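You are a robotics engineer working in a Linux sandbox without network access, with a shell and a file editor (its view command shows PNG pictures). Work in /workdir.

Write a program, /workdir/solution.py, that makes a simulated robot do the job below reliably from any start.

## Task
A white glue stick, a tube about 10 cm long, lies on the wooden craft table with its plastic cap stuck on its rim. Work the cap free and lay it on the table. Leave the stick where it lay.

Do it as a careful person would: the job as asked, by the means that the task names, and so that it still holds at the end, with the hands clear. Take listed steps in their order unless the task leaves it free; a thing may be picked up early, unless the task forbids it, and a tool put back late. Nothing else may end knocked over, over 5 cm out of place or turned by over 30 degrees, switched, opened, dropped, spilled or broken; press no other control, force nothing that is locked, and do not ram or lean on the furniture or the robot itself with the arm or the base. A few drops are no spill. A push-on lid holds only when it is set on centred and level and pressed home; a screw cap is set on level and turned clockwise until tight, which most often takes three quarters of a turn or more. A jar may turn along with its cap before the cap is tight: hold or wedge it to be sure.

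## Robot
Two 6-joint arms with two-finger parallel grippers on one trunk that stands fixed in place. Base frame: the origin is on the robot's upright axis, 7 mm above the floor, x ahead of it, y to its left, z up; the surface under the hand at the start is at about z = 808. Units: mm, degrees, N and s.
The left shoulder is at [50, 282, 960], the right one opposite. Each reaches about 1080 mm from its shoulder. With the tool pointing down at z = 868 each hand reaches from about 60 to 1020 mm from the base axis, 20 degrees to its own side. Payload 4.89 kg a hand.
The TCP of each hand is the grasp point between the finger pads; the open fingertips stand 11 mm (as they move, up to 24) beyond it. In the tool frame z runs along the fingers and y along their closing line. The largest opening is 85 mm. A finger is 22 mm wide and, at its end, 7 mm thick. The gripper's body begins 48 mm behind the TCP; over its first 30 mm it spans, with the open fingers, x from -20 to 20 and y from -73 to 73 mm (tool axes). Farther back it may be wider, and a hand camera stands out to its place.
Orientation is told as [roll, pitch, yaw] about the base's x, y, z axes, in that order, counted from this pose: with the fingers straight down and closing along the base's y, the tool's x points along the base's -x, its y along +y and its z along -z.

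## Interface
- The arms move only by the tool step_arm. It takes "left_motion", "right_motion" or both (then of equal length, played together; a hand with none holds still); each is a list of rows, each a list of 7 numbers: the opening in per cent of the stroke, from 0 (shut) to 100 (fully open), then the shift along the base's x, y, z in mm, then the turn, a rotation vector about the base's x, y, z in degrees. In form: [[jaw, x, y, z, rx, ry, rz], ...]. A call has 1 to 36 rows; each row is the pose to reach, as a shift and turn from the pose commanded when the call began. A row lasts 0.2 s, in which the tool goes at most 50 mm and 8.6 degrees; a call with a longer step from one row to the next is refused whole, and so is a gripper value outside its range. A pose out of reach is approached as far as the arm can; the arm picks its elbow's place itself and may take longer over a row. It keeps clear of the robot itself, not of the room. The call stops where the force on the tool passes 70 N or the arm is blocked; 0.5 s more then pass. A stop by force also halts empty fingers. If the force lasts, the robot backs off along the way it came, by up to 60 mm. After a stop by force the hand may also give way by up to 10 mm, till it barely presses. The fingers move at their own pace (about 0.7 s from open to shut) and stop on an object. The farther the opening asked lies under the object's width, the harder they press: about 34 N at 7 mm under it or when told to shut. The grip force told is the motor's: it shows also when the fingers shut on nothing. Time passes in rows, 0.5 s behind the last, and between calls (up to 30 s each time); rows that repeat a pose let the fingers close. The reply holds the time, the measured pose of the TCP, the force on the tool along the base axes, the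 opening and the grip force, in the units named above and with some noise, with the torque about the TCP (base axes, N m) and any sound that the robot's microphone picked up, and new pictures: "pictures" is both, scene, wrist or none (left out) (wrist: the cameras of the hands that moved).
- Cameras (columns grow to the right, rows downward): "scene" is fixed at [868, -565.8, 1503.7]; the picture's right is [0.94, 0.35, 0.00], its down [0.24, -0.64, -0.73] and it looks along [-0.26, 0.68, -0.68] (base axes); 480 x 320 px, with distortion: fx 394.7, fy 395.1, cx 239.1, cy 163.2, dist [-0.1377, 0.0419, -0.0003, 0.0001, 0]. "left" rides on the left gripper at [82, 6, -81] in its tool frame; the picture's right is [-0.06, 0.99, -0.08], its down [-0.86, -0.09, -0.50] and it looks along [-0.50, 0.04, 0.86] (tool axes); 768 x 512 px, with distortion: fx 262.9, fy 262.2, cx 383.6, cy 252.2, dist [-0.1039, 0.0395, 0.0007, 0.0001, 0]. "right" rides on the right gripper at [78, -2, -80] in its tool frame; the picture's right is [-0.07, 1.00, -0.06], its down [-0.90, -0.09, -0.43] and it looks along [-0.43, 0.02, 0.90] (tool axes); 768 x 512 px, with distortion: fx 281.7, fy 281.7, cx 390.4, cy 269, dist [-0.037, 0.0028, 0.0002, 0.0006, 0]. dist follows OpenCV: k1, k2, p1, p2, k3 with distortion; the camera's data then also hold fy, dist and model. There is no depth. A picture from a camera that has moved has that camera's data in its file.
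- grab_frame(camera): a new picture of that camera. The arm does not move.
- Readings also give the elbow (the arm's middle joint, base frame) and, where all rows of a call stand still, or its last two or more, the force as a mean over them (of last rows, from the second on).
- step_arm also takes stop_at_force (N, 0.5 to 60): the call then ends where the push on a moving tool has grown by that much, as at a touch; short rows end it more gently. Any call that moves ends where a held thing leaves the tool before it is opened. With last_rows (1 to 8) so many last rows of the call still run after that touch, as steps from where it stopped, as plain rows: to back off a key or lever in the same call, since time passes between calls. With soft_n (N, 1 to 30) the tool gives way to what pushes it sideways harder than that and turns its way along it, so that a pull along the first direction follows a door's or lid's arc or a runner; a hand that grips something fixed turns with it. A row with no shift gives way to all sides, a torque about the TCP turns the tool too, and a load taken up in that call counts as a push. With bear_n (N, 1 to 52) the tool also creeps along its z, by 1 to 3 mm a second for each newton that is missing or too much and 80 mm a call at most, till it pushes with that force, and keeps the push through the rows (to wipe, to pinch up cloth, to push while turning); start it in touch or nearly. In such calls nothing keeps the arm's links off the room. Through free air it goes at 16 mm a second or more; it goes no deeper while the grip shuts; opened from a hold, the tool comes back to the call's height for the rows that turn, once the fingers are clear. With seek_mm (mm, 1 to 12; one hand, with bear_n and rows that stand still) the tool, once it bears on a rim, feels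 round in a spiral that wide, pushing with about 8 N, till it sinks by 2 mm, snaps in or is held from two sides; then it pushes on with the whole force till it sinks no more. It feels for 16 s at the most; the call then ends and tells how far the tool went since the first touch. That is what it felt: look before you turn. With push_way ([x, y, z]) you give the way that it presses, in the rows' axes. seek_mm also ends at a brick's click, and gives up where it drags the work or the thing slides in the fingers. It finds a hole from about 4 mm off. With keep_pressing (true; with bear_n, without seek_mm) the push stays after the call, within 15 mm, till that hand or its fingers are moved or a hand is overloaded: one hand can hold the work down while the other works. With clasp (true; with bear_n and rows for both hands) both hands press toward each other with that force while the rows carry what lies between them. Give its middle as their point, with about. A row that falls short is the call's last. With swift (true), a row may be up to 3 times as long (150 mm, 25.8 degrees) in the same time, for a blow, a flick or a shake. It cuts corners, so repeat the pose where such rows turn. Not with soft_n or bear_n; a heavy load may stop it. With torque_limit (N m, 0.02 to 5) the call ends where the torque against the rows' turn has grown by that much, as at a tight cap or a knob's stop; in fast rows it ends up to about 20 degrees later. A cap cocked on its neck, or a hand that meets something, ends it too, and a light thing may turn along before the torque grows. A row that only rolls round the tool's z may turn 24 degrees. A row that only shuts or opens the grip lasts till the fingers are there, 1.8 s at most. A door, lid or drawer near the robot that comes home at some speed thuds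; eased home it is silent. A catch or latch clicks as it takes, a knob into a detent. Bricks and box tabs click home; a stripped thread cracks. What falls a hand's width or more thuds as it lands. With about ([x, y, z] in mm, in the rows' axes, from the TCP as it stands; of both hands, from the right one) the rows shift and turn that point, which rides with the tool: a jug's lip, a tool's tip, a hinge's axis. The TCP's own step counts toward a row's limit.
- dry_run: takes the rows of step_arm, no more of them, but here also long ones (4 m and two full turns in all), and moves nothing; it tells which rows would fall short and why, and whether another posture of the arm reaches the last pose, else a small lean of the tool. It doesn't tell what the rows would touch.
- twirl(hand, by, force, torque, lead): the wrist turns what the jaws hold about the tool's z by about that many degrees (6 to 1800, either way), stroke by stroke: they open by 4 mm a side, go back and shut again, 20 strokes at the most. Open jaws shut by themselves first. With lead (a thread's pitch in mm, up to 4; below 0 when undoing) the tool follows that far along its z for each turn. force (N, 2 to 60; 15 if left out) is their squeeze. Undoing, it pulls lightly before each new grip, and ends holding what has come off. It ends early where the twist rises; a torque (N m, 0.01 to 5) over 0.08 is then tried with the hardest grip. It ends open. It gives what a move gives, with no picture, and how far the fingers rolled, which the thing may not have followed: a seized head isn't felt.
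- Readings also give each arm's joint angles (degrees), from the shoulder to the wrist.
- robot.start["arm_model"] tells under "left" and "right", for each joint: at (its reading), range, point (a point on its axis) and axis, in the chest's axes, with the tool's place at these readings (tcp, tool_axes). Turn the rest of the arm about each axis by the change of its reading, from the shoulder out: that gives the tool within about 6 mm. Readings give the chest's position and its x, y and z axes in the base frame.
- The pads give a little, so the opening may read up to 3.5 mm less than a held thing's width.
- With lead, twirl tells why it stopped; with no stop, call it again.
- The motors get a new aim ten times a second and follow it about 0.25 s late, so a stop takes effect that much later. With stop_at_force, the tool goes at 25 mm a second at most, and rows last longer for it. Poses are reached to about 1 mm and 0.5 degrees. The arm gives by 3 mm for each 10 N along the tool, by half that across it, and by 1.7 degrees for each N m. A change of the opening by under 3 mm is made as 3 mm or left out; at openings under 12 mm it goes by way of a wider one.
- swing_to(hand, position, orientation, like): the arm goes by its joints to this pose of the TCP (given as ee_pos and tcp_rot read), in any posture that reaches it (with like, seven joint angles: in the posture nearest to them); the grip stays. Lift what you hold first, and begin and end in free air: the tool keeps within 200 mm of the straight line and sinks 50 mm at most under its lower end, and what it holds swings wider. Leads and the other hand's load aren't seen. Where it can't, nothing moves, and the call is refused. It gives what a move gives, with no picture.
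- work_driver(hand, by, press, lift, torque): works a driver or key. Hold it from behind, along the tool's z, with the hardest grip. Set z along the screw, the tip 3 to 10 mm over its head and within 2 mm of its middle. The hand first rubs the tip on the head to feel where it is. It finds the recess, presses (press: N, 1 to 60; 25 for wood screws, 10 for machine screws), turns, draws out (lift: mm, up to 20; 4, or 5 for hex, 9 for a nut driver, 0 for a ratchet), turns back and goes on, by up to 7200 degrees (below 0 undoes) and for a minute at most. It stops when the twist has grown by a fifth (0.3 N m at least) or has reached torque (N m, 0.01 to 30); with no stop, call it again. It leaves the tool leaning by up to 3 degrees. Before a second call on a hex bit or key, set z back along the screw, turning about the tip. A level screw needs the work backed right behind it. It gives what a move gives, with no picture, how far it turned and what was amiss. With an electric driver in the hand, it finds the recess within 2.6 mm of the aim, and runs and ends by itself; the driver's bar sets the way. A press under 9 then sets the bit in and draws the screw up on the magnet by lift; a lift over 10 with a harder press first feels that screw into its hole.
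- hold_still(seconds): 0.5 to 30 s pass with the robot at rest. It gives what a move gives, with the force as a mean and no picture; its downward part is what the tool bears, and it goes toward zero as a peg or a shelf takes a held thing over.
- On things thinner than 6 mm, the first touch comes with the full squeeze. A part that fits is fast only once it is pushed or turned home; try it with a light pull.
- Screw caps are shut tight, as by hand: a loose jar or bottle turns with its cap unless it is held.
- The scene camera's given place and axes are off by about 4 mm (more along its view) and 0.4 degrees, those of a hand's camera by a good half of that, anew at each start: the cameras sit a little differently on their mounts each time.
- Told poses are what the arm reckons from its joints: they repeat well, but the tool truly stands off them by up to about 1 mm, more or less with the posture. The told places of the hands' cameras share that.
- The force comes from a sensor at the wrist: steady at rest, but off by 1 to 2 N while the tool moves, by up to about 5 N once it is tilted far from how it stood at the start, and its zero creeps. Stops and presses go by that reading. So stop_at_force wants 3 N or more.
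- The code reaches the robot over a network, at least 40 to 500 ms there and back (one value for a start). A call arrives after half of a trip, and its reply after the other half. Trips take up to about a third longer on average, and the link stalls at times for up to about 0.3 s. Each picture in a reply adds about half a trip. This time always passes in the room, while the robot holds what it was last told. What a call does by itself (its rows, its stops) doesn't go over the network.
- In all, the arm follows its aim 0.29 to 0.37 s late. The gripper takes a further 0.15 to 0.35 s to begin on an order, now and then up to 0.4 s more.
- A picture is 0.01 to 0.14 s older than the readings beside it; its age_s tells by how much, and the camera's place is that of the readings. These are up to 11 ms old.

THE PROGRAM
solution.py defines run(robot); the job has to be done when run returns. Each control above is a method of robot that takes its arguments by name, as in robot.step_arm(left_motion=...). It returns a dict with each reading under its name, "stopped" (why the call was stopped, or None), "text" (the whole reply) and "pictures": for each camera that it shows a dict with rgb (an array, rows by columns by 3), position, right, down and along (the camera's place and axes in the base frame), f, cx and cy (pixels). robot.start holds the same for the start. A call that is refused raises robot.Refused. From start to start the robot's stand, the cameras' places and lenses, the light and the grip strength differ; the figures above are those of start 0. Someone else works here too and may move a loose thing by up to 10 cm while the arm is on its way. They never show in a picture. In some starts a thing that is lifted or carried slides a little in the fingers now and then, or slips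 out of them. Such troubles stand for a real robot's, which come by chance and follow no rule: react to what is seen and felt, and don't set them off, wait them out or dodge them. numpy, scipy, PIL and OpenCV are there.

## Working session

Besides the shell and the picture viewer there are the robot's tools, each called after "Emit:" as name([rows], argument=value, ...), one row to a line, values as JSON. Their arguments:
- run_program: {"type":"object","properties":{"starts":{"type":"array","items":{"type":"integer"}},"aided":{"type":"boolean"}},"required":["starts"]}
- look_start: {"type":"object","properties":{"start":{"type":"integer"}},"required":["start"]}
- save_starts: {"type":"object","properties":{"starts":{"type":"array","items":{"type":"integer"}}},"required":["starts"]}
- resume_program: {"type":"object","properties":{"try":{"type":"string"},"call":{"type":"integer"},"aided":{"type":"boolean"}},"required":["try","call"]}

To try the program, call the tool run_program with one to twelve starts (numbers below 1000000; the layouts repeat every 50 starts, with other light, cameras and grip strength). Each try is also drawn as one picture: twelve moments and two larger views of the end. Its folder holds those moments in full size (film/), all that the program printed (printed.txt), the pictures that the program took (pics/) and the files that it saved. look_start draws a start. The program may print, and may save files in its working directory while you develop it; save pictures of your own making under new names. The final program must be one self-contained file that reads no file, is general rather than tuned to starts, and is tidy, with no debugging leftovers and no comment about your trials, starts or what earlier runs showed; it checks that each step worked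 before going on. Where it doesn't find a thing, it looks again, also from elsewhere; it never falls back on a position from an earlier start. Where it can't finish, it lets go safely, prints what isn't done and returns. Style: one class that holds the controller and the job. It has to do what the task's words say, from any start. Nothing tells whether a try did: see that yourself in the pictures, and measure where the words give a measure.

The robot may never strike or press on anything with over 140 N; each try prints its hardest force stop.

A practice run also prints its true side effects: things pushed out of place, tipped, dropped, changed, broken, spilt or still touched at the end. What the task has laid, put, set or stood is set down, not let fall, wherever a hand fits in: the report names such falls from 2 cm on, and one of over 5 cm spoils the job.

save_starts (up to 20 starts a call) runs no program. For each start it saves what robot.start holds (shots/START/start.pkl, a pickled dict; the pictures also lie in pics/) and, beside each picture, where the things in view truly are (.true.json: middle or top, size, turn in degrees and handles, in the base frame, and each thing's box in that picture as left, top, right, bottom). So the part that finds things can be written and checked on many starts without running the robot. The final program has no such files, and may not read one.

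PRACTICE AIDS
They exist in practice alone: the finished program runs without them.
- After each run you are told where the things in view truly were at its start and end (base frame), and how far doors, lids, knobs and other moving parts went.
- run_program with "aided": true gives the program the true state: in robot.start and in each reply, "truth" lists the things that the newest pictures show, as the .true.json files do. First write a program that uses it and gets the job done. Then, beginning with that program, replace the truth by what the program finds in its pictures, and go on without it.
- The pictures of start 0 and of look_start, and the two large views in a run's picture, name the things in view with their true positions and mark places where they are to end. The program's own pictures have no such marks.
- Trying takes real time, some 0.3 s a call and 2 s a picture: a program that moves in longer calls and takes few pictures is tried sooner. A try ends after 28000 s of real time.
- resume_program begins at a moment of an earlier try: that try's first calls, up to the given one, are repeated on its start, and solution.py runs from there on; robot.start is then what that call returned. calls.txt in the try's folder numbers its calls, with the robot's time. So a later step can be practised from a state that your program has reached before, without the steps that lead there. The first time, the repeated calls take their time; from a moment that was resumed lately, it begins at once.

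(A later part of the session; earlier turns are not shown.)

```bash
cd /workdir && cat dev/main.py && cat dev/logwrap.py && ls runs | tail -30
```

```text
"""Pull the cap off a glue stick, lay the cap on the table and leave the stick where it lay.

One hand, the holder, lays the stick crosswise where both arms reach it well. It then holds
the tube while the other hand pulls the cap off along the tube's axis and lays it down. Last,
the stick goes back to its place. Each step is chosen from a new look at the stick.

Units: mm, degrees, N. A hand's pose is [x, y, z, roll, pitch, yaw], as the robot tells it.
A sighting has a kind (a key of SHAPES), a place xy, a heading and a scale.
"""
from types import SimpleNamespace

import cv2
import numpy as np
from scipy.optimize import least_squares
from scipy.spatial.transform import Rotation
from scipy.special import expit

# Shapes at scale 1, as cylinders (from, to, radius) on an axis that heads for the cap.
SHAPES = {
    "capped": [(-39.5, 45.5, 9.8)],
    "open": [(-39.5, 23.5, 9.8), (20.0, 39.0, 7.8)],
    "cap": [(-11.0, 11.0, 9.6)],
}
BANDS = [(-25.8, -19.2), (15.5, 23.0)]  # the purple rings at the two ends of the label
TUBE_GRIP, CAP_MIDDLE = -7.0, 34.5  # places on that axis
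CAP_GRIPS = (40.5, 43.5, 38.0, 40.5, 45.0)  # where the pads' middle goes, one pull after another
USUAL_SCALE = 1.07

SIDE = {"left": 1, "right": -1}
OTHER = {"left": "right", "right": "left"}
EASY_YAW = {"left": -45, "right": 45}  # away from the hand's own shoulder
CROSSWISE = {"left": -90, "right": 90}  # toward the other arm
WORKSPACE, WORKSPACE_REACH = np.array([800.0, 0.0]), 400  # the square that the arms serve
BOTH_ARMS_REACH = (500, -80), (800, 80)  # corners of the patch for two-handed work
REST_ASIDE = 320  # an idle hand waits at least this far to its side
CALL_ROWS, ROW_TURN = 36, 6.5
WIDE, STRADDLE, SHUT = 85.0, 46.0, 0.0  # openings
TIP_STRADDLING, TIP_SHUT = 21.7, 24.0  # how far the fingertips stand beyond the TCP
FINGER_WIDTH = 22.0
LEANS = (20, 28, 35)  # a hand leans back from the cap; more lean gives more reach
PULL_HEIGHT, CARRY_HEIGHT, LOOK_HEIGHT = 4, 16, 90  # above a grip on the table
PULL_LENGTH, PULL_LIMIT = 80, 60  # the length allows for the give of both arms
TOUCH = 4.5  # N


def toward(heading):
    """The level unit vector of a heading."""
    return np.array([np.cos(np.radians(heading)), np.sin(np.radians(heading))])


def wrap(angle):
    return (angle + 180) % 360 - 180


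def shifted(pose, xy=(0, 0), up=0):
    return pose + [*xy, up, 0, 0, 0]


def changed(sighting, **changes):
    return SimpleNamespace(**{**vars(sighting), **changes})


def on_axis(stick, at):
    """Where a place on the stick's axis lies on the table."""
    return stick.xy + at * stick.scale * toward(stick.heading)


def turned(xy, angle):
    return xy[0] * toward(angle) + xy[1] * toward(angle + 90)


def lie_alike(a, b, distance, angle):
    return np.linalg.norm(a.xy - b.xy) < distance and abs(wrap(a.heading - b.heading)) < angle


def part_of(stick, xy):
    """Whether a point of the table lies within the stick's outline."""
    start, end, radius = SHAPES["capped"][0]
    at = np.clip((xy - stick.xy) @ toward(stick.heading) / stick.scale, start + radius, end - radius)
    return np.linalg.norm(xy - on_axis(stick, at)) < 1.5 * radius * stick.scale


def camera_axes(picture):
    return np.array([picture["right"], picture["down"], picture["along"]])


def lens(picture):
    """The camera matrix and the distortion of a picture."""
    fx, fy = picture["f"], picture.get("fy", picture["f"])
    matrix = np.array([[fx, 0, picture["cx"]], [0, fy, picture["cy"]], [0, 0, 1]])
    return matrix, np.array(picture.get("dist", np.zeros(5)), float)


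def project(picture, points):
    """Columns and rows at which base-frame points show, and which of them are in view."""
    matrix, (k1, k2, p1, p2, k3) = lens(picture)
    local = (points - picture["position"]) @ camera_axes(picture).T
    depth = np.maximum(local[..., 2], 1)
    x, y = local[..., 0] / depth, local[..., 1] / depth
    r2 = np.minimum(x * x + y * y, 10)
    radial = 1 + r2 * (k1 + r2 * (k2 + r2 * k3))
    u = matrix[0, 0] * (x * radial + 2 * p1 * x * y + p2 * (r2 + 2 * x * x)) + matrix[0, 2]
    v = matrix[1, 1] * (y * radial + 2 * p2 * x * y + p1 * (r2 + 2 * y * y)) + matrix[1, 2]
    rows, columns = picture["rgb"].shape[:2]
    unfolded = (r2 < 4) & (1 + r2 * (3 * k1 + r2 * (5 * k2 + r2 * 7 * k3)) > 0.2)
    inside = (u >= 0) & (u <= columns - 1) & (v >= 0) & (v <= rows - 1)
    return u, v, (depth > 1) & unfolded & inside


def sight_lines(picture, u, v):
    """Unit vectors, in base axes, along which these pixels look."""
    pixels = np.stack([u, v], -1).astype(np.float64)[:, None]
    flat = cv2.undistortPoints(pixels, *lens(picture))[:, 0]
    lines = np.column_stack([flat, np.ones(len(flat))]) @ camera_axes(picture)
    return lines / np.linalg.norm(lines, axis=1, keepdims=True)


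def level_grid(middle, reach, step):
    """A square of xy points round a middle, indexed by x, then y."""
    offsets = np.arange(-(reach // step), reach // step + 1) * float(step)
    return np.stack(np.meshgrid(offsets, offsets, indexing="ij"), -1) + middle


def top_view(picture, grid, z):
    """The picture's colours on a level grid, and where they are in view and not black, as a hand is."""
    u, v, seen = project(picture, np.dstack([grid, np.full(grid.shape[:2], z)]))
    u, v = (np.where(seen, c, 0).astype(np.float32) for c in (u, v))
    rgb = cv2.remap(np.ascontiguousarray(picture["rgb"]), u, v, cv2.INTER_LINEAR).astype(np.float32)
    if seen.any():
        light = rgb.max(-1)
        seen &= light > 0.3 * np.percentile(light[seen], 70)
    return rgb, seen


def tint(rgb):
    """Blueness and greenness of colours, whatever their brightness."""
    r, g, b = np.moveaxis(np.log(rgb.astype(np.float32) + 8), -1, 0)
    return np.stack([b - (r + g) / 2, 0.87 * (g - r)], -1)


def table_height(pictures, lowest, highest):
    """The height at which the pictures agree best on the wood's pattern; None if they never do."""
    grid = level_grid(WORKSPACE, WORKSPACE_REACH, 5)

    def pattern(picture, z):
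        rgb, seen = top_view(picture, grid, z)
        weight = cv2.erode(seen.astype(np.float32), np.ones((5, 5)))
        logs = np.log(rgb + 8) * weight[..., None]
        fine, coarse = (cv2.GaussianBlur(logs, (0, 0), s)
                        / (cv2.GaussianBlur(weight, (0, 0), s)[..., None] + 1e-3) for s in (0.8, 3))
        return np.tanh((fine - coarse) / 0.04) * weight[..., None]

    def agreement(z):
        views = [pattern(picture, z) for picture in pictures]
        shared = sum((a * b).sum() for i, a in enumerate(views) for b in views[:i])
        return shared / (sum((a * a).sum() for a in views) + 1)

    rough = max(np.arange(lowest, highest, 6), key=agreement)
    best = max(rough + np.arange(-5, 6), key=agreement)
    return float(best) if agreement(best) > 0.15 else None


def bare_wood(pictures, grid, table):
    """Where on the grid any of the pictures shows the table's own colour."""
    bare = np.zeros(grid.shape[:2], bool)
    for picture in pictures:
        rgb, seen = top_view(picture, grid, table)
        if seen.any():
            colours = tint(rgb)
            blue, green = np.moveaxis(colours - np.median(colours[seen], 0), -1, 0)
            bare |= seen & (blue < 0.12) & (blue > -0.4) & (green < 0.15)
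    return bare


def likely_places(picture, table, kind, middle, reach):
    """A few places and headings where the view from above is like the shape: pale on warm wood."""
    step = 2
    start, end, radius = SHAPES[kind][0]
    grid = level_grid(middle, reach + 60, step)
    rgb, seen = top_view(picture, grid, table + radius)
    if not seen.any():
        return []
    blue = tint(rgb)[..., 0]
    blue = np.where(seen, np.maximum(blue - np.median(blue[seen]), -0.05), 0).astype(np.float32)
    patch = level_grid(np.zeros(2), int(end) + 24, step) / USUAL_SCALE
    headings, scores = np.arange(-180, 180, 15), []
    for heading in headings:
        along, across = patch @ toward(heading), np.abs(patch @ toward(heading + 90))
        outside = np.maximum(np.maximum(start - along, along - end), across - radius)
        window = (outside < 12).astype(np.float32)
        shape = (outside < 0).astype(np.float32)
        for a, b in BANDS:
            shape[(along > a) & (along < b)] *= 1.7
        shape = (shape - shape.sum() / window.sum()) * window
        spread = cv2.filter2D(blue ** 2, -1, window) - cv2.filter2D(blue, -1, window) ** 2 / window.sum()
        match = cv2.filter2D(blue, -1, shape / np.linalg.norm(shape))
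        scores.append(match / np.sqrt(np.maximum(spread, 0) + 0.05 ** 2 * window.sum()))
    score, which = np.max(scores, 0), np.argmax(scores, 0)
    score[np.abs(grid - middle).max(-1) > reach] = 0
    places = []
    while len(places) < 5 and score.max() > 0.4:
        peak = np.unravel_index(score.argmax(), score.shape)
        places.append((grid[peak], headings[which[peak]]))
        score[np.linalg.norm(grid - grid[peak], axis=-1) < end + 15] = 0
    return places


def paint(picture, lines, table, kind, pose):
    """How much each sight line meets of a lying shape [x, y, heading, scale], and of its label's parts."""
    x, y, heading, scale = pose
    c, s = toward(heading)
    axes = np.array([[c, s, 0], [-s, c, 0], [0, 0, 1]])
    outer = SHAPES[kind][0][2]
    eye = axes @ (picture["position"] - np.array([x, y, table + outer * scale])) / scale
    lines = lines @ axes.T
    steep = np.maximum(np.linalg.norm(lines[:, 1:], axis=1), 1e-3)
    depth = -(lines[:, 1:] @ eye[1:]) / steep ** 2
    miss = np.linalg.norm(eye[1:] + depth[:, None] * lines[:, 1:], axis=1)
    passing = eye[0] + depth * lines[:, 0]
    blur = 0.6 * np.maximum(np.abs(depth), 50) / picture["f"]

    def half_chord(radius):
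        return np.sqrt(np.maximum(radius ** 2 - miss ** 2, 1)) * lines[:, 0] / steep

    def between(value, low, high, slack=0):
        return expit((value - low + slack) * steep / blur) * expit((high + slack - value) * steep / blur)

    cover = np.max([expit((radius - miss) / blur) * between(passing, a, b, abs(half_chord(radius)))
                    for a, b, radius in SHAPES[kind]], 0)
    label = [] if kind == "cap" else BANDS + [(BANDS[0][1], BANDS[1][0])]
    entry = passing - half_chord(outer)
    return np.column_stack([cover] + [cover * between(entry, a, b) for a, b in label])


def fit_shape(picture, table, guesses):
    """Fits each guessed sighting to the pixels round the first; gives the best fit, or None."""
    first = guesses[0]
    along = toward(first.heading) * first.scale * (22 if first.kind == "cap" else 60)
    across = toward(first.heading + 90) * first.scale * 19
    box = [[*(first.xy + i * along + j * across), table + z] for i in (-1, 1) for j in (-1, 1) for z in (0, 20)]
    u, v, seen = project(picture, np.array(box))
    if not seen.all():
        return None
    mask = np.zeros(picture["rgb"].shape[:2], np.uint8)
    cv2.fillConvexPoly(mask, cv2.convexHull(np.column_stack([u, v]).round().astype(np.int32)), 1)
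    v, u = np.nonzero(mask)
    light = picture["rgb"][v, u].max(-1)
    lit = np.flatnonzero(light > 0.3 * np.percentile(light, 70))
    if len(lit) < 60:
        return None
    chosen = np.random.default_rng(0).permutation(lit)[:5000]
    u, v = u[chosen], v[chosen]
    colours, lines = tint(picture["rgb"][v, u]), sight_lines(picture, u, v)
    wood = np.column_stack([np.ones(len(u)), u - u.mean(), v - v.mean()])

    def explain(pose, kind):
        parts = np.column_stack([paint(picture, lines, table, kind, pose), wood])
        shades = np.linalg.solve(parts.T @ parts + 1e-3 * np.eye(parts.shape[1]), parts.T @ colours)
        return shades, (parts @ shades - colours).ravel()

    def fit(guess):
        pose = least_squares(lambda pose: explain(pose, guess.kind)[1], [*guess.xy, guess.heading, guess.scale],
                             bounds=([-np.inf] * 3 + [0.6], [np.inf] * 3 + [1.6]),
                             x_scale=[1, 1, 2, 0.03], ftol=1e-4, max_nfev=25).x
        shades, rest = explain(pose, guess.kind)
        return SimpleNamespace(
            kind=guess.kind, xy=pose[:2], heading=wrap(pose[2]), scale=pose[3], paleness=shades[0, 0],
            purpleness=np.inf if guess.kind == "cap" else (shades[1:3] @ [0.87, -0.5]).min(),
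            quality=1 - (rest ** 2).sum() / (((colours - colours.mean(0)) ** 2).sum() + 1e-9))

    return max(map(fit, guesses), key=lambda sighting: sighting.quality)


def credible(sighting):
    """Whether a fit explains its pixels, with the right colours and at a likely size."""
    return (sighting is not None and sighting.quality > 0.6 and 0.8 < sighting.scale < 1.4
            and sighting.paleness > 0.08 and sighting.purpleness > 0.1)


def find(picture, table, kinds, middle, reach, beside=None):
    """The best sighting of one of these kinds within reach of a middle, or None.

    With beside, a stick's sighting, no part of that stick is taken for the thing sought.
    """
    if "cap" in kinds:
        outline, starts = "cap", [(0, 0), (0, 60), (0, 120)]
    else:
        outline, starts = "capped", [(slide, turn) for slide in (0, -7, 7) for turn in (0, 180)]
    sightings = []
    for xy, heading in likely_places(picture, table, outline, middle, reach):
        rough = fit_shape(picture, table, [
            SimpleNamespace(kind=kind, xy=xy + slide * toward(heading), heading=heading + turn, scale=USUAL_SCALE)
            for slide, turn in starts for kind in kinds])
        sighting = rough and fit_shape(picture, table, [rough])
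        if credible(sighting) and not (beside and part_of(beside, sighting.xy)):
            sightings.append(sighting)
    return max(sightings, key=lambda sighting: sighting.quality, default=None)


class GlueStickJob:
    """The controller and the job. A step that can't go on raises RuntimeError."""

    def __init__(self, robot):
        self.robot = robot
        self.reply = robot.start
        self.pictures = dict(robot.start["pictures"])
        self.aim = {hand: self.measured(hand) for hand in SIDE}
        self.opening = {hand: WIDE for hand in SIDE}
        self.rest = {hand: shifted(pose, (0, SIDE[hand] * max(0, REST_ASIDE - SIDE[hand] * pose[1])))
                     for hand, pose in self.aim.items()}
        self.table = None  # height of the table top
        self.holder = None  # the hand that takes the tube
        self.home = None  # the stick as it lay when it was first taken
        self.cap = None  # where the cap should lie after the last pull
        self.kinds = ("capped",)  # what the stick may look like by now
        self.pulls = 0

    # ---- moving

    def measured(self, hand):
        return np.array([*self.reply[hand + "_ee_pos"], *self.reply[hand + "_tcp_rot"]], float)

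    def width(self, hand):
        return self.reply[hand + "_width"]

    def holds(self, hand):
        """Whether the fingers are shut on something as thick as the stick or its cap."""
        return self.opening[hand] == SHUT and 15 < self.width(hand) < 30
< truncated lines 330-379 >
...ght(lean) + 1
        above_axis = z - self.table - SHAPES[stick.kind][0][2] * stick.scale
        xy = on_axis(stick, at) - above_axis * np.tan(np.radians(lean)) * toward(yaw)
        return np.array([*xy, z, 0, -lean, wrap(yaw)])

    def set_down(self, hand):
        """Lowers what a hand holds till it touches the table, and lets go of it."""
        if self.holds(hand):
            drop = self.aim[hand][2] - self.touch_height(-self.aim[hand][4])
            self.move({hand: shifted(self.aim[hand], up=-drop)}, step=2, stop_at_force=TOUCH)
            self.set_fingers([hand], STRADDLE)

    def rise(self):
        """Takes the hands that are down at the table straight up."""
        z = self.touch_height(LEANS[0]) + LOOK_HEIGHT
        low = {hand: shifted(pose, up=z - pose[2]) for hand, pose in self.aim.items() if pose[2] < z - 20}
        if low:
            self.travel(low, STRADDLE, step=15)

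    def park(self, hands):
        away = {hand: self.rest[hand] for hand in hands if np.linalg.norm(self.aim[hand] - self.rest[hand]) > 10}
        if away:
            self.travel(away, WIDE)

    def withdraw(self):
        """Sets down whatever is still held and takes both hands clear."""
        if self.table is not None:
            for hand in SIDE:
                self.set_down(hand)
            self.rise()
        self.park(SIDE)

    # ---- looking

    def snap(self, camera):
        self.pictures[camera] = self.robot.grab_frame(camera=camera)["pictures"][camera]
        return self.pictures[camera]

    def look_from(self, hand, pose):
        """A picture by this hand from this pose, with the other hand out of the way."""
        self.park([OTHER[hand]])
        self.travel({hand: pose}, WIDE)
        return self.snap(hand)

    def survey(self):
        """Yields new pictures of the table: from the fixed camera, and from each hand at several places."""
        self.park(SIDE)
        for x, y in ((700, 60), (560, 200), (740, 340)):
            yield self.snap("scene")
            for hand, side in SIDE.items():
                yield self.look_from(hand, np.array([x, side * y, self.rest[hand][2], 0, -10, 0]))

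    def search(self, kinds, beside=None):
        """Looks all over the table."""
        for picture in self.survey():
            sighting = find(picture, self.table, kinds, WORKSPACE, WORKSPACE_REACH, beside)
            if sighting and sighting.quality > 0.8:
                return sighting
        raise RuntimeError(f"the {'cap' if 'cap' in kinds else 'glue stick'} is not to be seen on the table")

    def see_table(self):
        """Finds the table's rough height, from all cameras together."""
        hands = min(pose[2] for pose in self.rest.values())
        views = self.survey()
        while True:
            self.table = table_height(list(self.pictures.values()), hands - 450, hands - 80)
            if self.table is not None:
                return
            if next(views, None) is None:
                raise RuntimeError("the table top is not to be seen")

    def plan_grip(self, stick):
        """Picks the holder and its grip on the tube: in reach here and, if the stick is to go back, there too."""
        nearer = "left" if stick.xy[1] > 0 else "right"
        first = self.holder if self.holder and (self.home or abs(stick.xy[1]) < 50) else nearer
        places = [stick, self.home] if self.goes_back(stick) else [stick]
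        for hand in (first, OTHER[first]):
            for flip in sorted((0, 180), key=lambda flip: abs(wrap(stick.heading + flip - EASY_YAW[hand]))):
                for lean in LEANS:
                    grips = [self.grip_pose(place, TUBE_GRIP, place.heading + flip, lean) for place in places]
                    spare = (0 if lean == LEANS[-1] else 25, 0)
                    if self.in_reach(hand, [shifted(grip, spare, up) for grip in grips for up in (LOOK_HEIGHT, 0)]):
                        self.holder = hand
                        return grips[0]
        raise RuntimeError("the glue stick lies out of reach")

    def inspect(self, stick):
        """Brings the holder over the stick, following it if it lies elsewhere. Gives its sighting and the grip."""
        for _ in range(6):
            grip = self.plan_grip(stick)
            picture = self.look_from(self.holder, shifted(grip, up=LOOK_HEIGHT))
            seen = find(picture, self.table, self.kinds, stick.xy, 140)
            if seen and seen.kind == stick.kind and lie_alike(seen, stick, 25, 12):
                return seen, self.grip_pose(seen, TUBE_GRIP, grip[5] + seen.heading - stick.heading, -grip[4])
            print("The stick is not as expected; looking again.")
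            stick = seen or self.search(self.kinds)
        raise RuntimeError("there is no clear look at the glue stick")

    def still_there(self, stick):
        """Whether the holder, down round the stick, sees it where it should be."""
        seen = fit_shape(self.snap(self.holder), self.table, [stick])
        return seen is not None and seen.quality > 0.5 and seen.paleness > 0.05 and lie_alike(seen, stick, 12, 10)

    def work_place(self, stick):
        """Where to lay the stick crosswise: near its place, in both arms' reach, with bare wood for hands and cap."""
        heading = CROSSWISE[self.holder]
        nearest = np.clip((self.home or stick).xy, *BOTH_ARMS_REACH)
        grid = level_grid(nearest, 260, 4)
        free = bare_wood([self.pictures[self.holder], self.snap("scene")], grid, self.table)
        free |= np.linalg.norm(grid - stick.xy, axis=-1) < 60

        def cost(xy):
            along, across = (grid - xy) @ toward(heading), (grid - xy) @ toward(heading + 90)
            needed = (along > -70) & (along < PULL_LENGTH + 70) & (np.abs(across) < 45)
            return 4000 * (1 - free[needed].mean()) + np.linalg.norm(xy - nearest)

        places = [nearest + (dx, 0) + ahead * toward(heading) for dx in (-80, -40, 0, 40) for ahead in (0, 40, 80)]
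        return changed(stick, xy=min(places, key=cost), heading=heading)

    # ---- the job

    def feel_table(self, stick):
        """Touches the table on both sides of the stick for its true height. Gives a new sighting and grip."""
        for _ in range(4):
            stick, grip = self.inspect(stick)
            hand, rough = self.holder, self.table
            self.travel({hand: shifted(grip, up=50)}, STRADDLE, step=15)
            touched = not self.move({hand: shifted(grip, up=-25)}, step=2.1, stop_at_force=TOUCH + 1)
            self.table += self.aim[hand][2] - self.touch_height(-grip[4], TIP_STRADDLING)
            self.rise()
            if touched:
                before, (stick, grip) = stick, self.inspect(stick)
                aside = (stick.xy - before.xy) @ toward(stick.heading + 90)
                if abs(aside) < 8 and lie_alike(stick, before, 40, 10):
                    return stick, grip
                self.table = rough  # the stick has moved, so a finger may have met it and not the table
        raise RuntimeError("the table top is not to be felt where it is seen")

    def take(self, stick, grips):
        """Goes down round the stick and shuts the fingers. Unless each hand then holds it, they open again."""
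        self.travel({hand: shifted(grip, up=30) for hand, grip in grips.items()}, STRADDLE, step=20)
        if not (self.move(grips, step=4, stop_at_force=2 * TOUCH) and self.still_there(stick)):
            print("The fingers did not get round the stick.")
            return False
        self.home = self.home or stick
        for hand in grips:
            self.set_fingers([hand], SHUT)
            if not self.holds(hand) or abs(self.width(hand) - self.width(self.holder)) > 2.5:
                print(f"The {hand} hand got no hold.")
                self.set_fingers(grips, STRADDLE)
                return False
        return True

    def carry(self, stick, grip, goal):
        """Carries the stick low over the table and lays it down at the goal. Gives where it should now lie."""
        hand = self.holder
        if self.take(stick, {hand: grip}):
            there = self.grip_pose(goal, TUBE_GRIP, grip[5] + goal.heading - stick.heading, -grip[4])
            for pose, step in ((grip, 5), (there, 20)):
                if not (self.move({hand: shifted(pose, up=CARRY_HEIGHT)}, step=step) and self.holds(hand)):
                    print("The carry was stopped." if self.holds(hand) else "The stick slipped out of the fingers.")
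                    break
            turn = self.aim[hand][5] - grip[5]
            stick = changed(stick, xy=self.aim[hand][:2] + turned(stick.xy - grip[:2], turn),
                            heading=stick.heading + turn)
            self.set_down(hand)
        self.rise()
        return stick

    def cap_grip(self, stick):
        return self.grip_pose(stick, CAP_GRIPS[self.pulls], stick.heading + 180, LEANS[0])

    def goes_back(self, stick):
        """Whether the pulling is over: the cap is off, or all grips on it have been tried."""
        return stick.kind == "open" or self.pulls == len(CAP_GRIPS)

    def ready_to_pull(self, stick, grip):
        """Whether the cap heads from the holder to the other arm, which reaches it all along the pull."""
        if max(abs(wrap(heading - CROSSWISE[self.holder])) for heading in (stick.heading, grip[5])) > 15:
            return False
        cap_grip = self.cap_grip(stick)
        end = shifted(cap_grip, PULL_LENGTH * toward(stick.heading))
        return self.in_reach(OTHER[self.holder], [shifted(cap_grip, up=LOOK_HEIGHT), end])

    def pull_cap(self, stick, grip):
        """Holds the tube, pulls the cap off along its axis and lays both down. Gives the stick as it should be now."""
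        holder, puller = self.holder, OTHER[self.holder]
        self.travel({puller: shifted(self.cap_grip(stick), 10 * toward(stick.heading), LOOK_HEIGHT)}, WIDE)
        facing = find(self.snap(puller), self.table, ("capped",), stick.xy, 40)
        if facing and lie_alike(facing, stick, 16, 6):
            stick = changed(stick, xy=(stick.xy + facing.xy) / 2)
        grips = {holder: self.grip_pose(stick, TUBE_GRIP, stick.heading, -grip[4]), puller: self.cap_grip(stick)}
        if self.take(stick, grips):
            self.pulls += 1
            self.kinds = ("capped", "open")
            axis = toward(stick.heading)
            lifted = {hand: shifted(pose, up=PULL_HEIGHT) for hand, pose in grips.items()}
            through = self.move(lifted) and self.move({puller: shifted(lifted[puller], PULL_LENGTH * axis)},
                                                      step=2.3, stop_at_force=PULL_LIMIT)
            self.cap = changed(stick, kind="cap",
                               xy=on_axis(stick, CAP_MIDDLE) + self.aim[puller][:2] - lifted[puller][:2])
            tension = -np.dot(self.reply[puller + "_force"][:2], axis)
            if tension > 10:
                print(f"The cap held against {tension:.0f} N.")
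                self.move({puller: lifted[puller]}, step=5)
            elif through and self.holds(holder) and self.holds(puller):
                self.kinds = ("open",)
                stick = changed(stick, kind="open")
            else:
                print("A hand lost its hold in the pull.")
            for hand in (puller, holder):
                self.set_down(hand)
        self.rise()
        return stick

    def confirm(self, stick):
        """Finds the cap on the table by itself. With the hands clear, tells whether the stick has stayed put."""
        hand = OTHER[self.holder]
        above = shifted(self.grip_pose(self.cap, 0, EASY_YAW[hand], LEANS[0]), up=LOOK_HEIGHT + 30)
        self.cap = (find(self.look_from(hand, above), self.table, ("cap",), self.cap.xy, 120, stick)
                    or self.search(("cap",), stick))
        self.park(SIDE)
        seen = find(self.snap("scene"), self.table, ("open",), stick.xy, 140)
        if seen and lie_alike(seen, stick, 20, 10):
            return True
        seen, _ = self.inspect(stick)
        return seen.kind == "open" and self.is_home(seen)

    def is_home(self, stick):
        return lie_alike(stick, self.home, 12, 10)

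    def work(self):
        self.see_table()
        stick = (find(self.pictures["scene"], self.table, self.kinds, WORKSPACE, WORKSPACE_REACH)
                 or self.search(self.kinds))
        stick, grip = self.feel_table(stick)
        for _ in range(20):
            if not self.goes_back(stick):
                if self.ready_to_pull(stick, grip):
                    stick = self.pull_cap(stick, grip)
                else:
                    stick = self.carry(stick, grip, self.work_place(stick))
            elif not self.is_home(stick):
                stick = self.carry(stick, grip, self.home)
            elif stick.kind == "capped":
                raise RuntimeError("the cap would not come off; the stick is back in its place")
            elif self.confirm(stick):
                print("Done: the cap lies on the table and the stick is where it lay.")
                return
            stick, grip = self.inspect(stick)
        raise RuntimeError("the cap is still on" if stick.kind == "capped" else "the stick is not back in its place")

    def run(self):
        for stage in (self.work, self.withdraw):
            try:
                stage()
            except (RuntimeError, self.robot.Refused) as trouble:
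                print(f"Not done: {trouble}.")


def run(robot):
    GlueStickJob(robot).run()


_run = run
class _Log:
    def __init__(s, r): s._r = r; s.f = open('log.txt', 'w')
    def __getattr__(s, n):
        a = getattr(s._r, n)
        if n in ('start', 'Refused'): return a
        def call(**kw):
            import traceback
            r = a(**kw); who = '>'.join(f.name for f in traceback.extract_stack()[-4:-1])
            s.f.write(f"{n} {who} t={r.get('time')} {r['text'][:150] if n=='dry_run' else r.get('stopped') or ''} {r.get('heard','')}\n")
            if n == 'step_arm':
                for h in ('left', 'right'):
                    if h + '_motion' in kw: s.f.write(f"    {h[0]} {r[h+'_ee_pos']} {r[h+'_tcp_rot']} F{r[h+'_force']} w{r[h+'_width']} g{r[h+'_grip_force']}\n")
            s.f.flush(); return r
        return call
_cred = credible
def run(robot):
    global credible
    L = _Log(robot)
    def credible(x):
        if x is None or x.quality > .4: L.f.write('    fit ' + (f"{x.kind} {x.xy.round(1)} a{x.heading:.1f} k{x.scale:.2f} q{x.quality:.2f} w{x.paleness:.2f} p{x.purpleness:.2f} {_cred(x)}" if x else 'None') + '\n')
        return _cred(x)
    _run(L); L.f.close()
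004_start0
005_start0
005_start1
005_start12
005_start2
005_start5
005_start6
006_start12
007_start12
008_start12
009_start0
010_start0
010_start3
010_start6
010_start7
010_start8
010_start9
011_start110
011_start111
011_start113
011_start114
011_start115
011_start116
011_start117
011_start118
011_start119
011_start120
```

```bash
cd /workdir && sed -n 285,350p dev/main.py; wc dev/main.py; ls runs/011_start111 runs/011_start111/pics runs/011_start111/film
```

```text
    if "cap" in kinds:
        outline, starts = "cap", [(0, 0), (0, 60), (0, 120)]
    else:
        outline, starts = "capped", [(slide, turn) for slide in (0, -7, 7) for turn in (0, 180)]
    sightings = []
    for xy, heading in likely_places(picture, table, outline, middle, reach):
        rough = fit_shape(picture, table, [
            SimpleNamespace(kind=kind, xy=xy + slide * toward(heading), heading=heading + turn, scale=USUAL_SCALE)
            for slide, turn in starts for kind in kinds])
        sighting = rough and fit_shape(picture, table, [rough])
        if credible(sighting) and not (beside and part_of(beside, sighting.xy)):
            sightings.append(sighting)
    return max(sightings, key=lambda sighting: sighting.quality, default=None)


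class GlueStickJob:
    """The controller and the job. A step that can't go on raises RuntimeError."""

    def __init__(self, robot):
        self.robot = robot
        self.reply = robot.start
        self.pictures = dict(robot.start["pictures"])
        self.aim = {hand: self.measured(hand) for hand in SIDE}
        self.opening = {hand: WIDE for hand in SIDE}
        self.rest = {hand: shifted(pose, (0, SIDE[hand] * max(0, REST_ASIDE - SIDE[hand] * pose[1])))
                     for hand, pose in self.aim.items()}
        self.table = None  # height of the table top
        self.holder = None  # the hand that takes the tube
        self.home = None  # the stick as it lay when it was first taken
        self.cap = None  # where the cap should lie after the last pull
        self.kinds = ("capped",)  # what the stick may look like by now
        self.pulls = 0

    # ---- moving

    def measured(self, hand):
        return np.array([*self.reply[hand + "_ee_pos"], *self.reply[hand + "_tcp_rot"]], float)

    def width(self, hand):
        return self.reply[hand + "_width"]

    def holds(self, hand):
        """Whether the fingers are shut on something as thick as the stick or its cap."""
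        return self.opening[hand] == SHUT and 15 < self.width(hand) < 30

    def rows(self, hand, poses):
        """Poses as the robot wants them: counted from the one last commanded."""
        start = self.aim[hand]
        back = Rotation.from_euler("xyz", start[3:], degrees=True).inv()
        return [[100 * self.opening[hand] / WIDE, *(pose[:3] - start[:3]).tolist(),
                 *(Rotation.from_euler("xyz", pose[3:], degrees=True) * back).as_rotvec(degrees=True).tolist()]
                for pose in poses]

    def move(self, goals, opening=None, step=40, **options):
        """Takes hands to their goal poses, by step mm a row at most. Tells whether nothing stopped them."""
        if opening is not None:
            self.opening.update(dict.fromkeys(goals, opening))
        ways = [goal - self.aim[hand] for hand, goal in goals.items()]
        count = int(np.ceil(max(max(1, np.linalg.norm(way[:3]) / step, np.linalg.norm(way[3:]) / ROW_TURN)
                                for way in ways)))
        paths = {hand: np.linspace(self.aim[hand], goal, count + 1)[1:] for hand, goal in goals.items()}
        for first in range(0, count, CALL_ROWS):
            parts = {hand: path[first:first + CALL_ROWS] for hand, path in paths.items()}
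            motions = {hand + "_motion": self.rows(hand, part) for hand, part in parts.items()}
            self.reply = self.robot.step_arm(**motions, **options)
            for hand, part in parts.items():
  639  3856 31299 dev/main.py
runs/011_start111:
calls.txt
film
film.png
log.txt
pics
printed.txt
solution.py

runs/011_start111/film:
00_0s.png
01_15s.png
02_19s.png
03_30s.png
04_42s.png
05_49s.png
06_65s.png
07_71s.png
08_85s.png
09_96s.png
10_102s.png
11_102s.png

runs/011_start111/pics:
000_left.json
000_left.png
000_right.json
000_right.png
000_scene.json
000_scene.png
005_right.json
005_right.png
012_right.json
012_right.png
013_scene.json
013_scene.png
016_right.json
016_right.png
028_right.json
028_right.png
032_left.json
032_left.png
035_right.json
035_right.png
052_right.json
052_right.png
056_right.json
056_right.png
067_right.json
067_right.png
071_left.json
071_left.png
074_scene.json
074_scene.png
```

View /workdir/runs/011_start111/film.png

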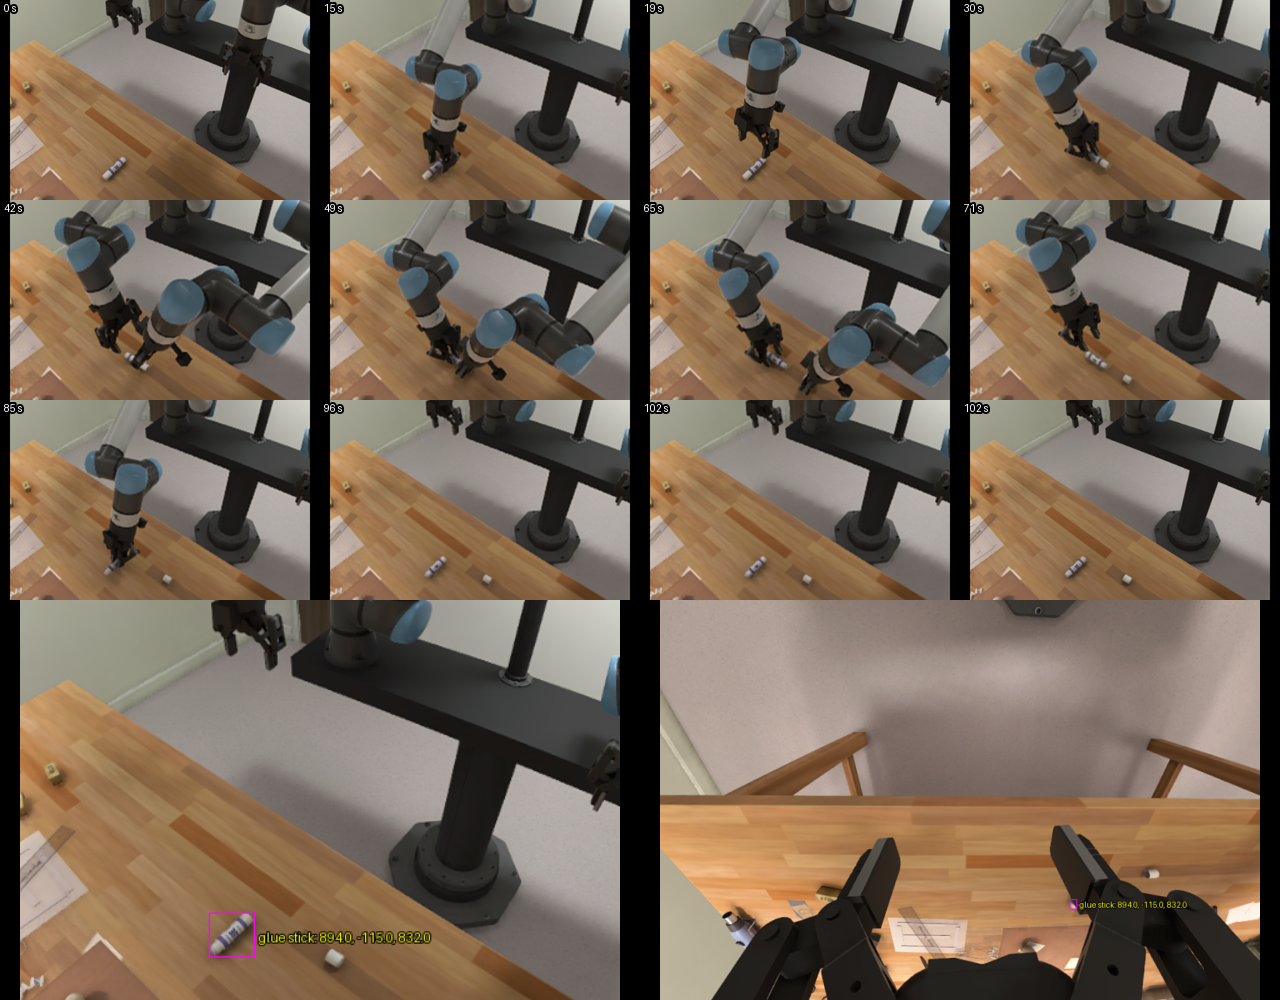

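```bash
cd /workdir && sed -n 350,385p dev/main.py; cat dev/mont.py; files=""; for s in 110 113 114 115 116 117 118 119 120; do files="$files $(ls runs/011_start$s/film/00_*.png) $(ls runs/011_start$s/film/11_*.png)"; done; python3 -c "
from PIL import Image
print(Image.open('runs/011_start110/film/00_0s.png').size)"; python3 dev/mont.py /tmp/ends.png 4 0.7 $files
```

```text
            for hand, part in parts.items():
                reached = self.measured(hand)
                short = np.linalg.norm(reached[:3] - part[-1][:3]) > 4
                self.aim[hand] = reached if self.reply["stopped"] or short else part[-1]
            if self.reply["stopped"]:
                return False
        return True

    def travel(self, goals, opening=None, step=40):
        """A move through free air. If it is stopped, it goes on once more, slowly and feeling its way."""
        if not (self.move(goals, opening, step) or self.move(goals, step=5, stop_at_force=3 * TOUCH)):
            raise RuntimeError(f"an arm is held up ({self.reply['stopped']})")

    def set_fingers(self, hands, opening):
        self.move({hand: self.aim[hand] for hand in hands}, opening)

    def in_reach(self, hand, poses):
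        try:
            return "fall short" not in self.robot.dry_run(**{hand + "_motion": self.rows(hand, poses)})["text"]
        except self.robot.Refused:
            return False

    def touch_height(self, lean, tip=TIP_SHUT):
        """The TCP's height when leaning fingertips, this far beyond it, touch the table."""
        return self.table + np.dot([tip, FINGER_WIDTH / 2], toward(lean))

    def grip_pose(self, stick, at, yaw, lean):
        """The pose whose pads meet the stick's axis at this place, with the fingertips just off the table."""
        z = self.touch_height(lean) + 1
        above_axis = z - self.table - SHAPES[stick.kind][0][2] * stick.scale
        xy = on_axis(stick, at) - above_axis * np.tan(np.radians(lean)) * toward(yaw)
        return np.array([*xy, z, 0, -lean, wrap(yaw)])

    def set_down(self, hand):
        """Lowers what a hand holds till it touches the table, and lets go of it."""
        if self.holds(hand):
import sys,cv2,numpy as np
def mont(files,out,cols,scale=1.0):
    ims=[cv2.imread(f) if isinstance(f,str) else f for f in files]
    ims=[cv2.resize(i,None,fx=scale,fy=scale,interpolation=cv2.INTER_AREA if scale<1 else cv2.INTER_CUBIC) for i in ims]
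    h=max(i.shape[0] for i in ims);w=max(i.shape[1] for i in ims)
    rows=(len(ims)+cols-1)//cols
    M=np.zeros((rows*h,cols*w,3),np.uint8)
    for k,i in enumerate(ims):
        M[k//cols*h:k//cols*h+i.shape[0],k%cols*w:k%cols*w+i.shape[1]]=i
    cv2.imwrite(out,M)
if __name__=='__main__':
    mont(sys.argv[4:],sys.argv[1],int(sys.argv[2]),float(sys.argv[3]))
(640, 400)
```

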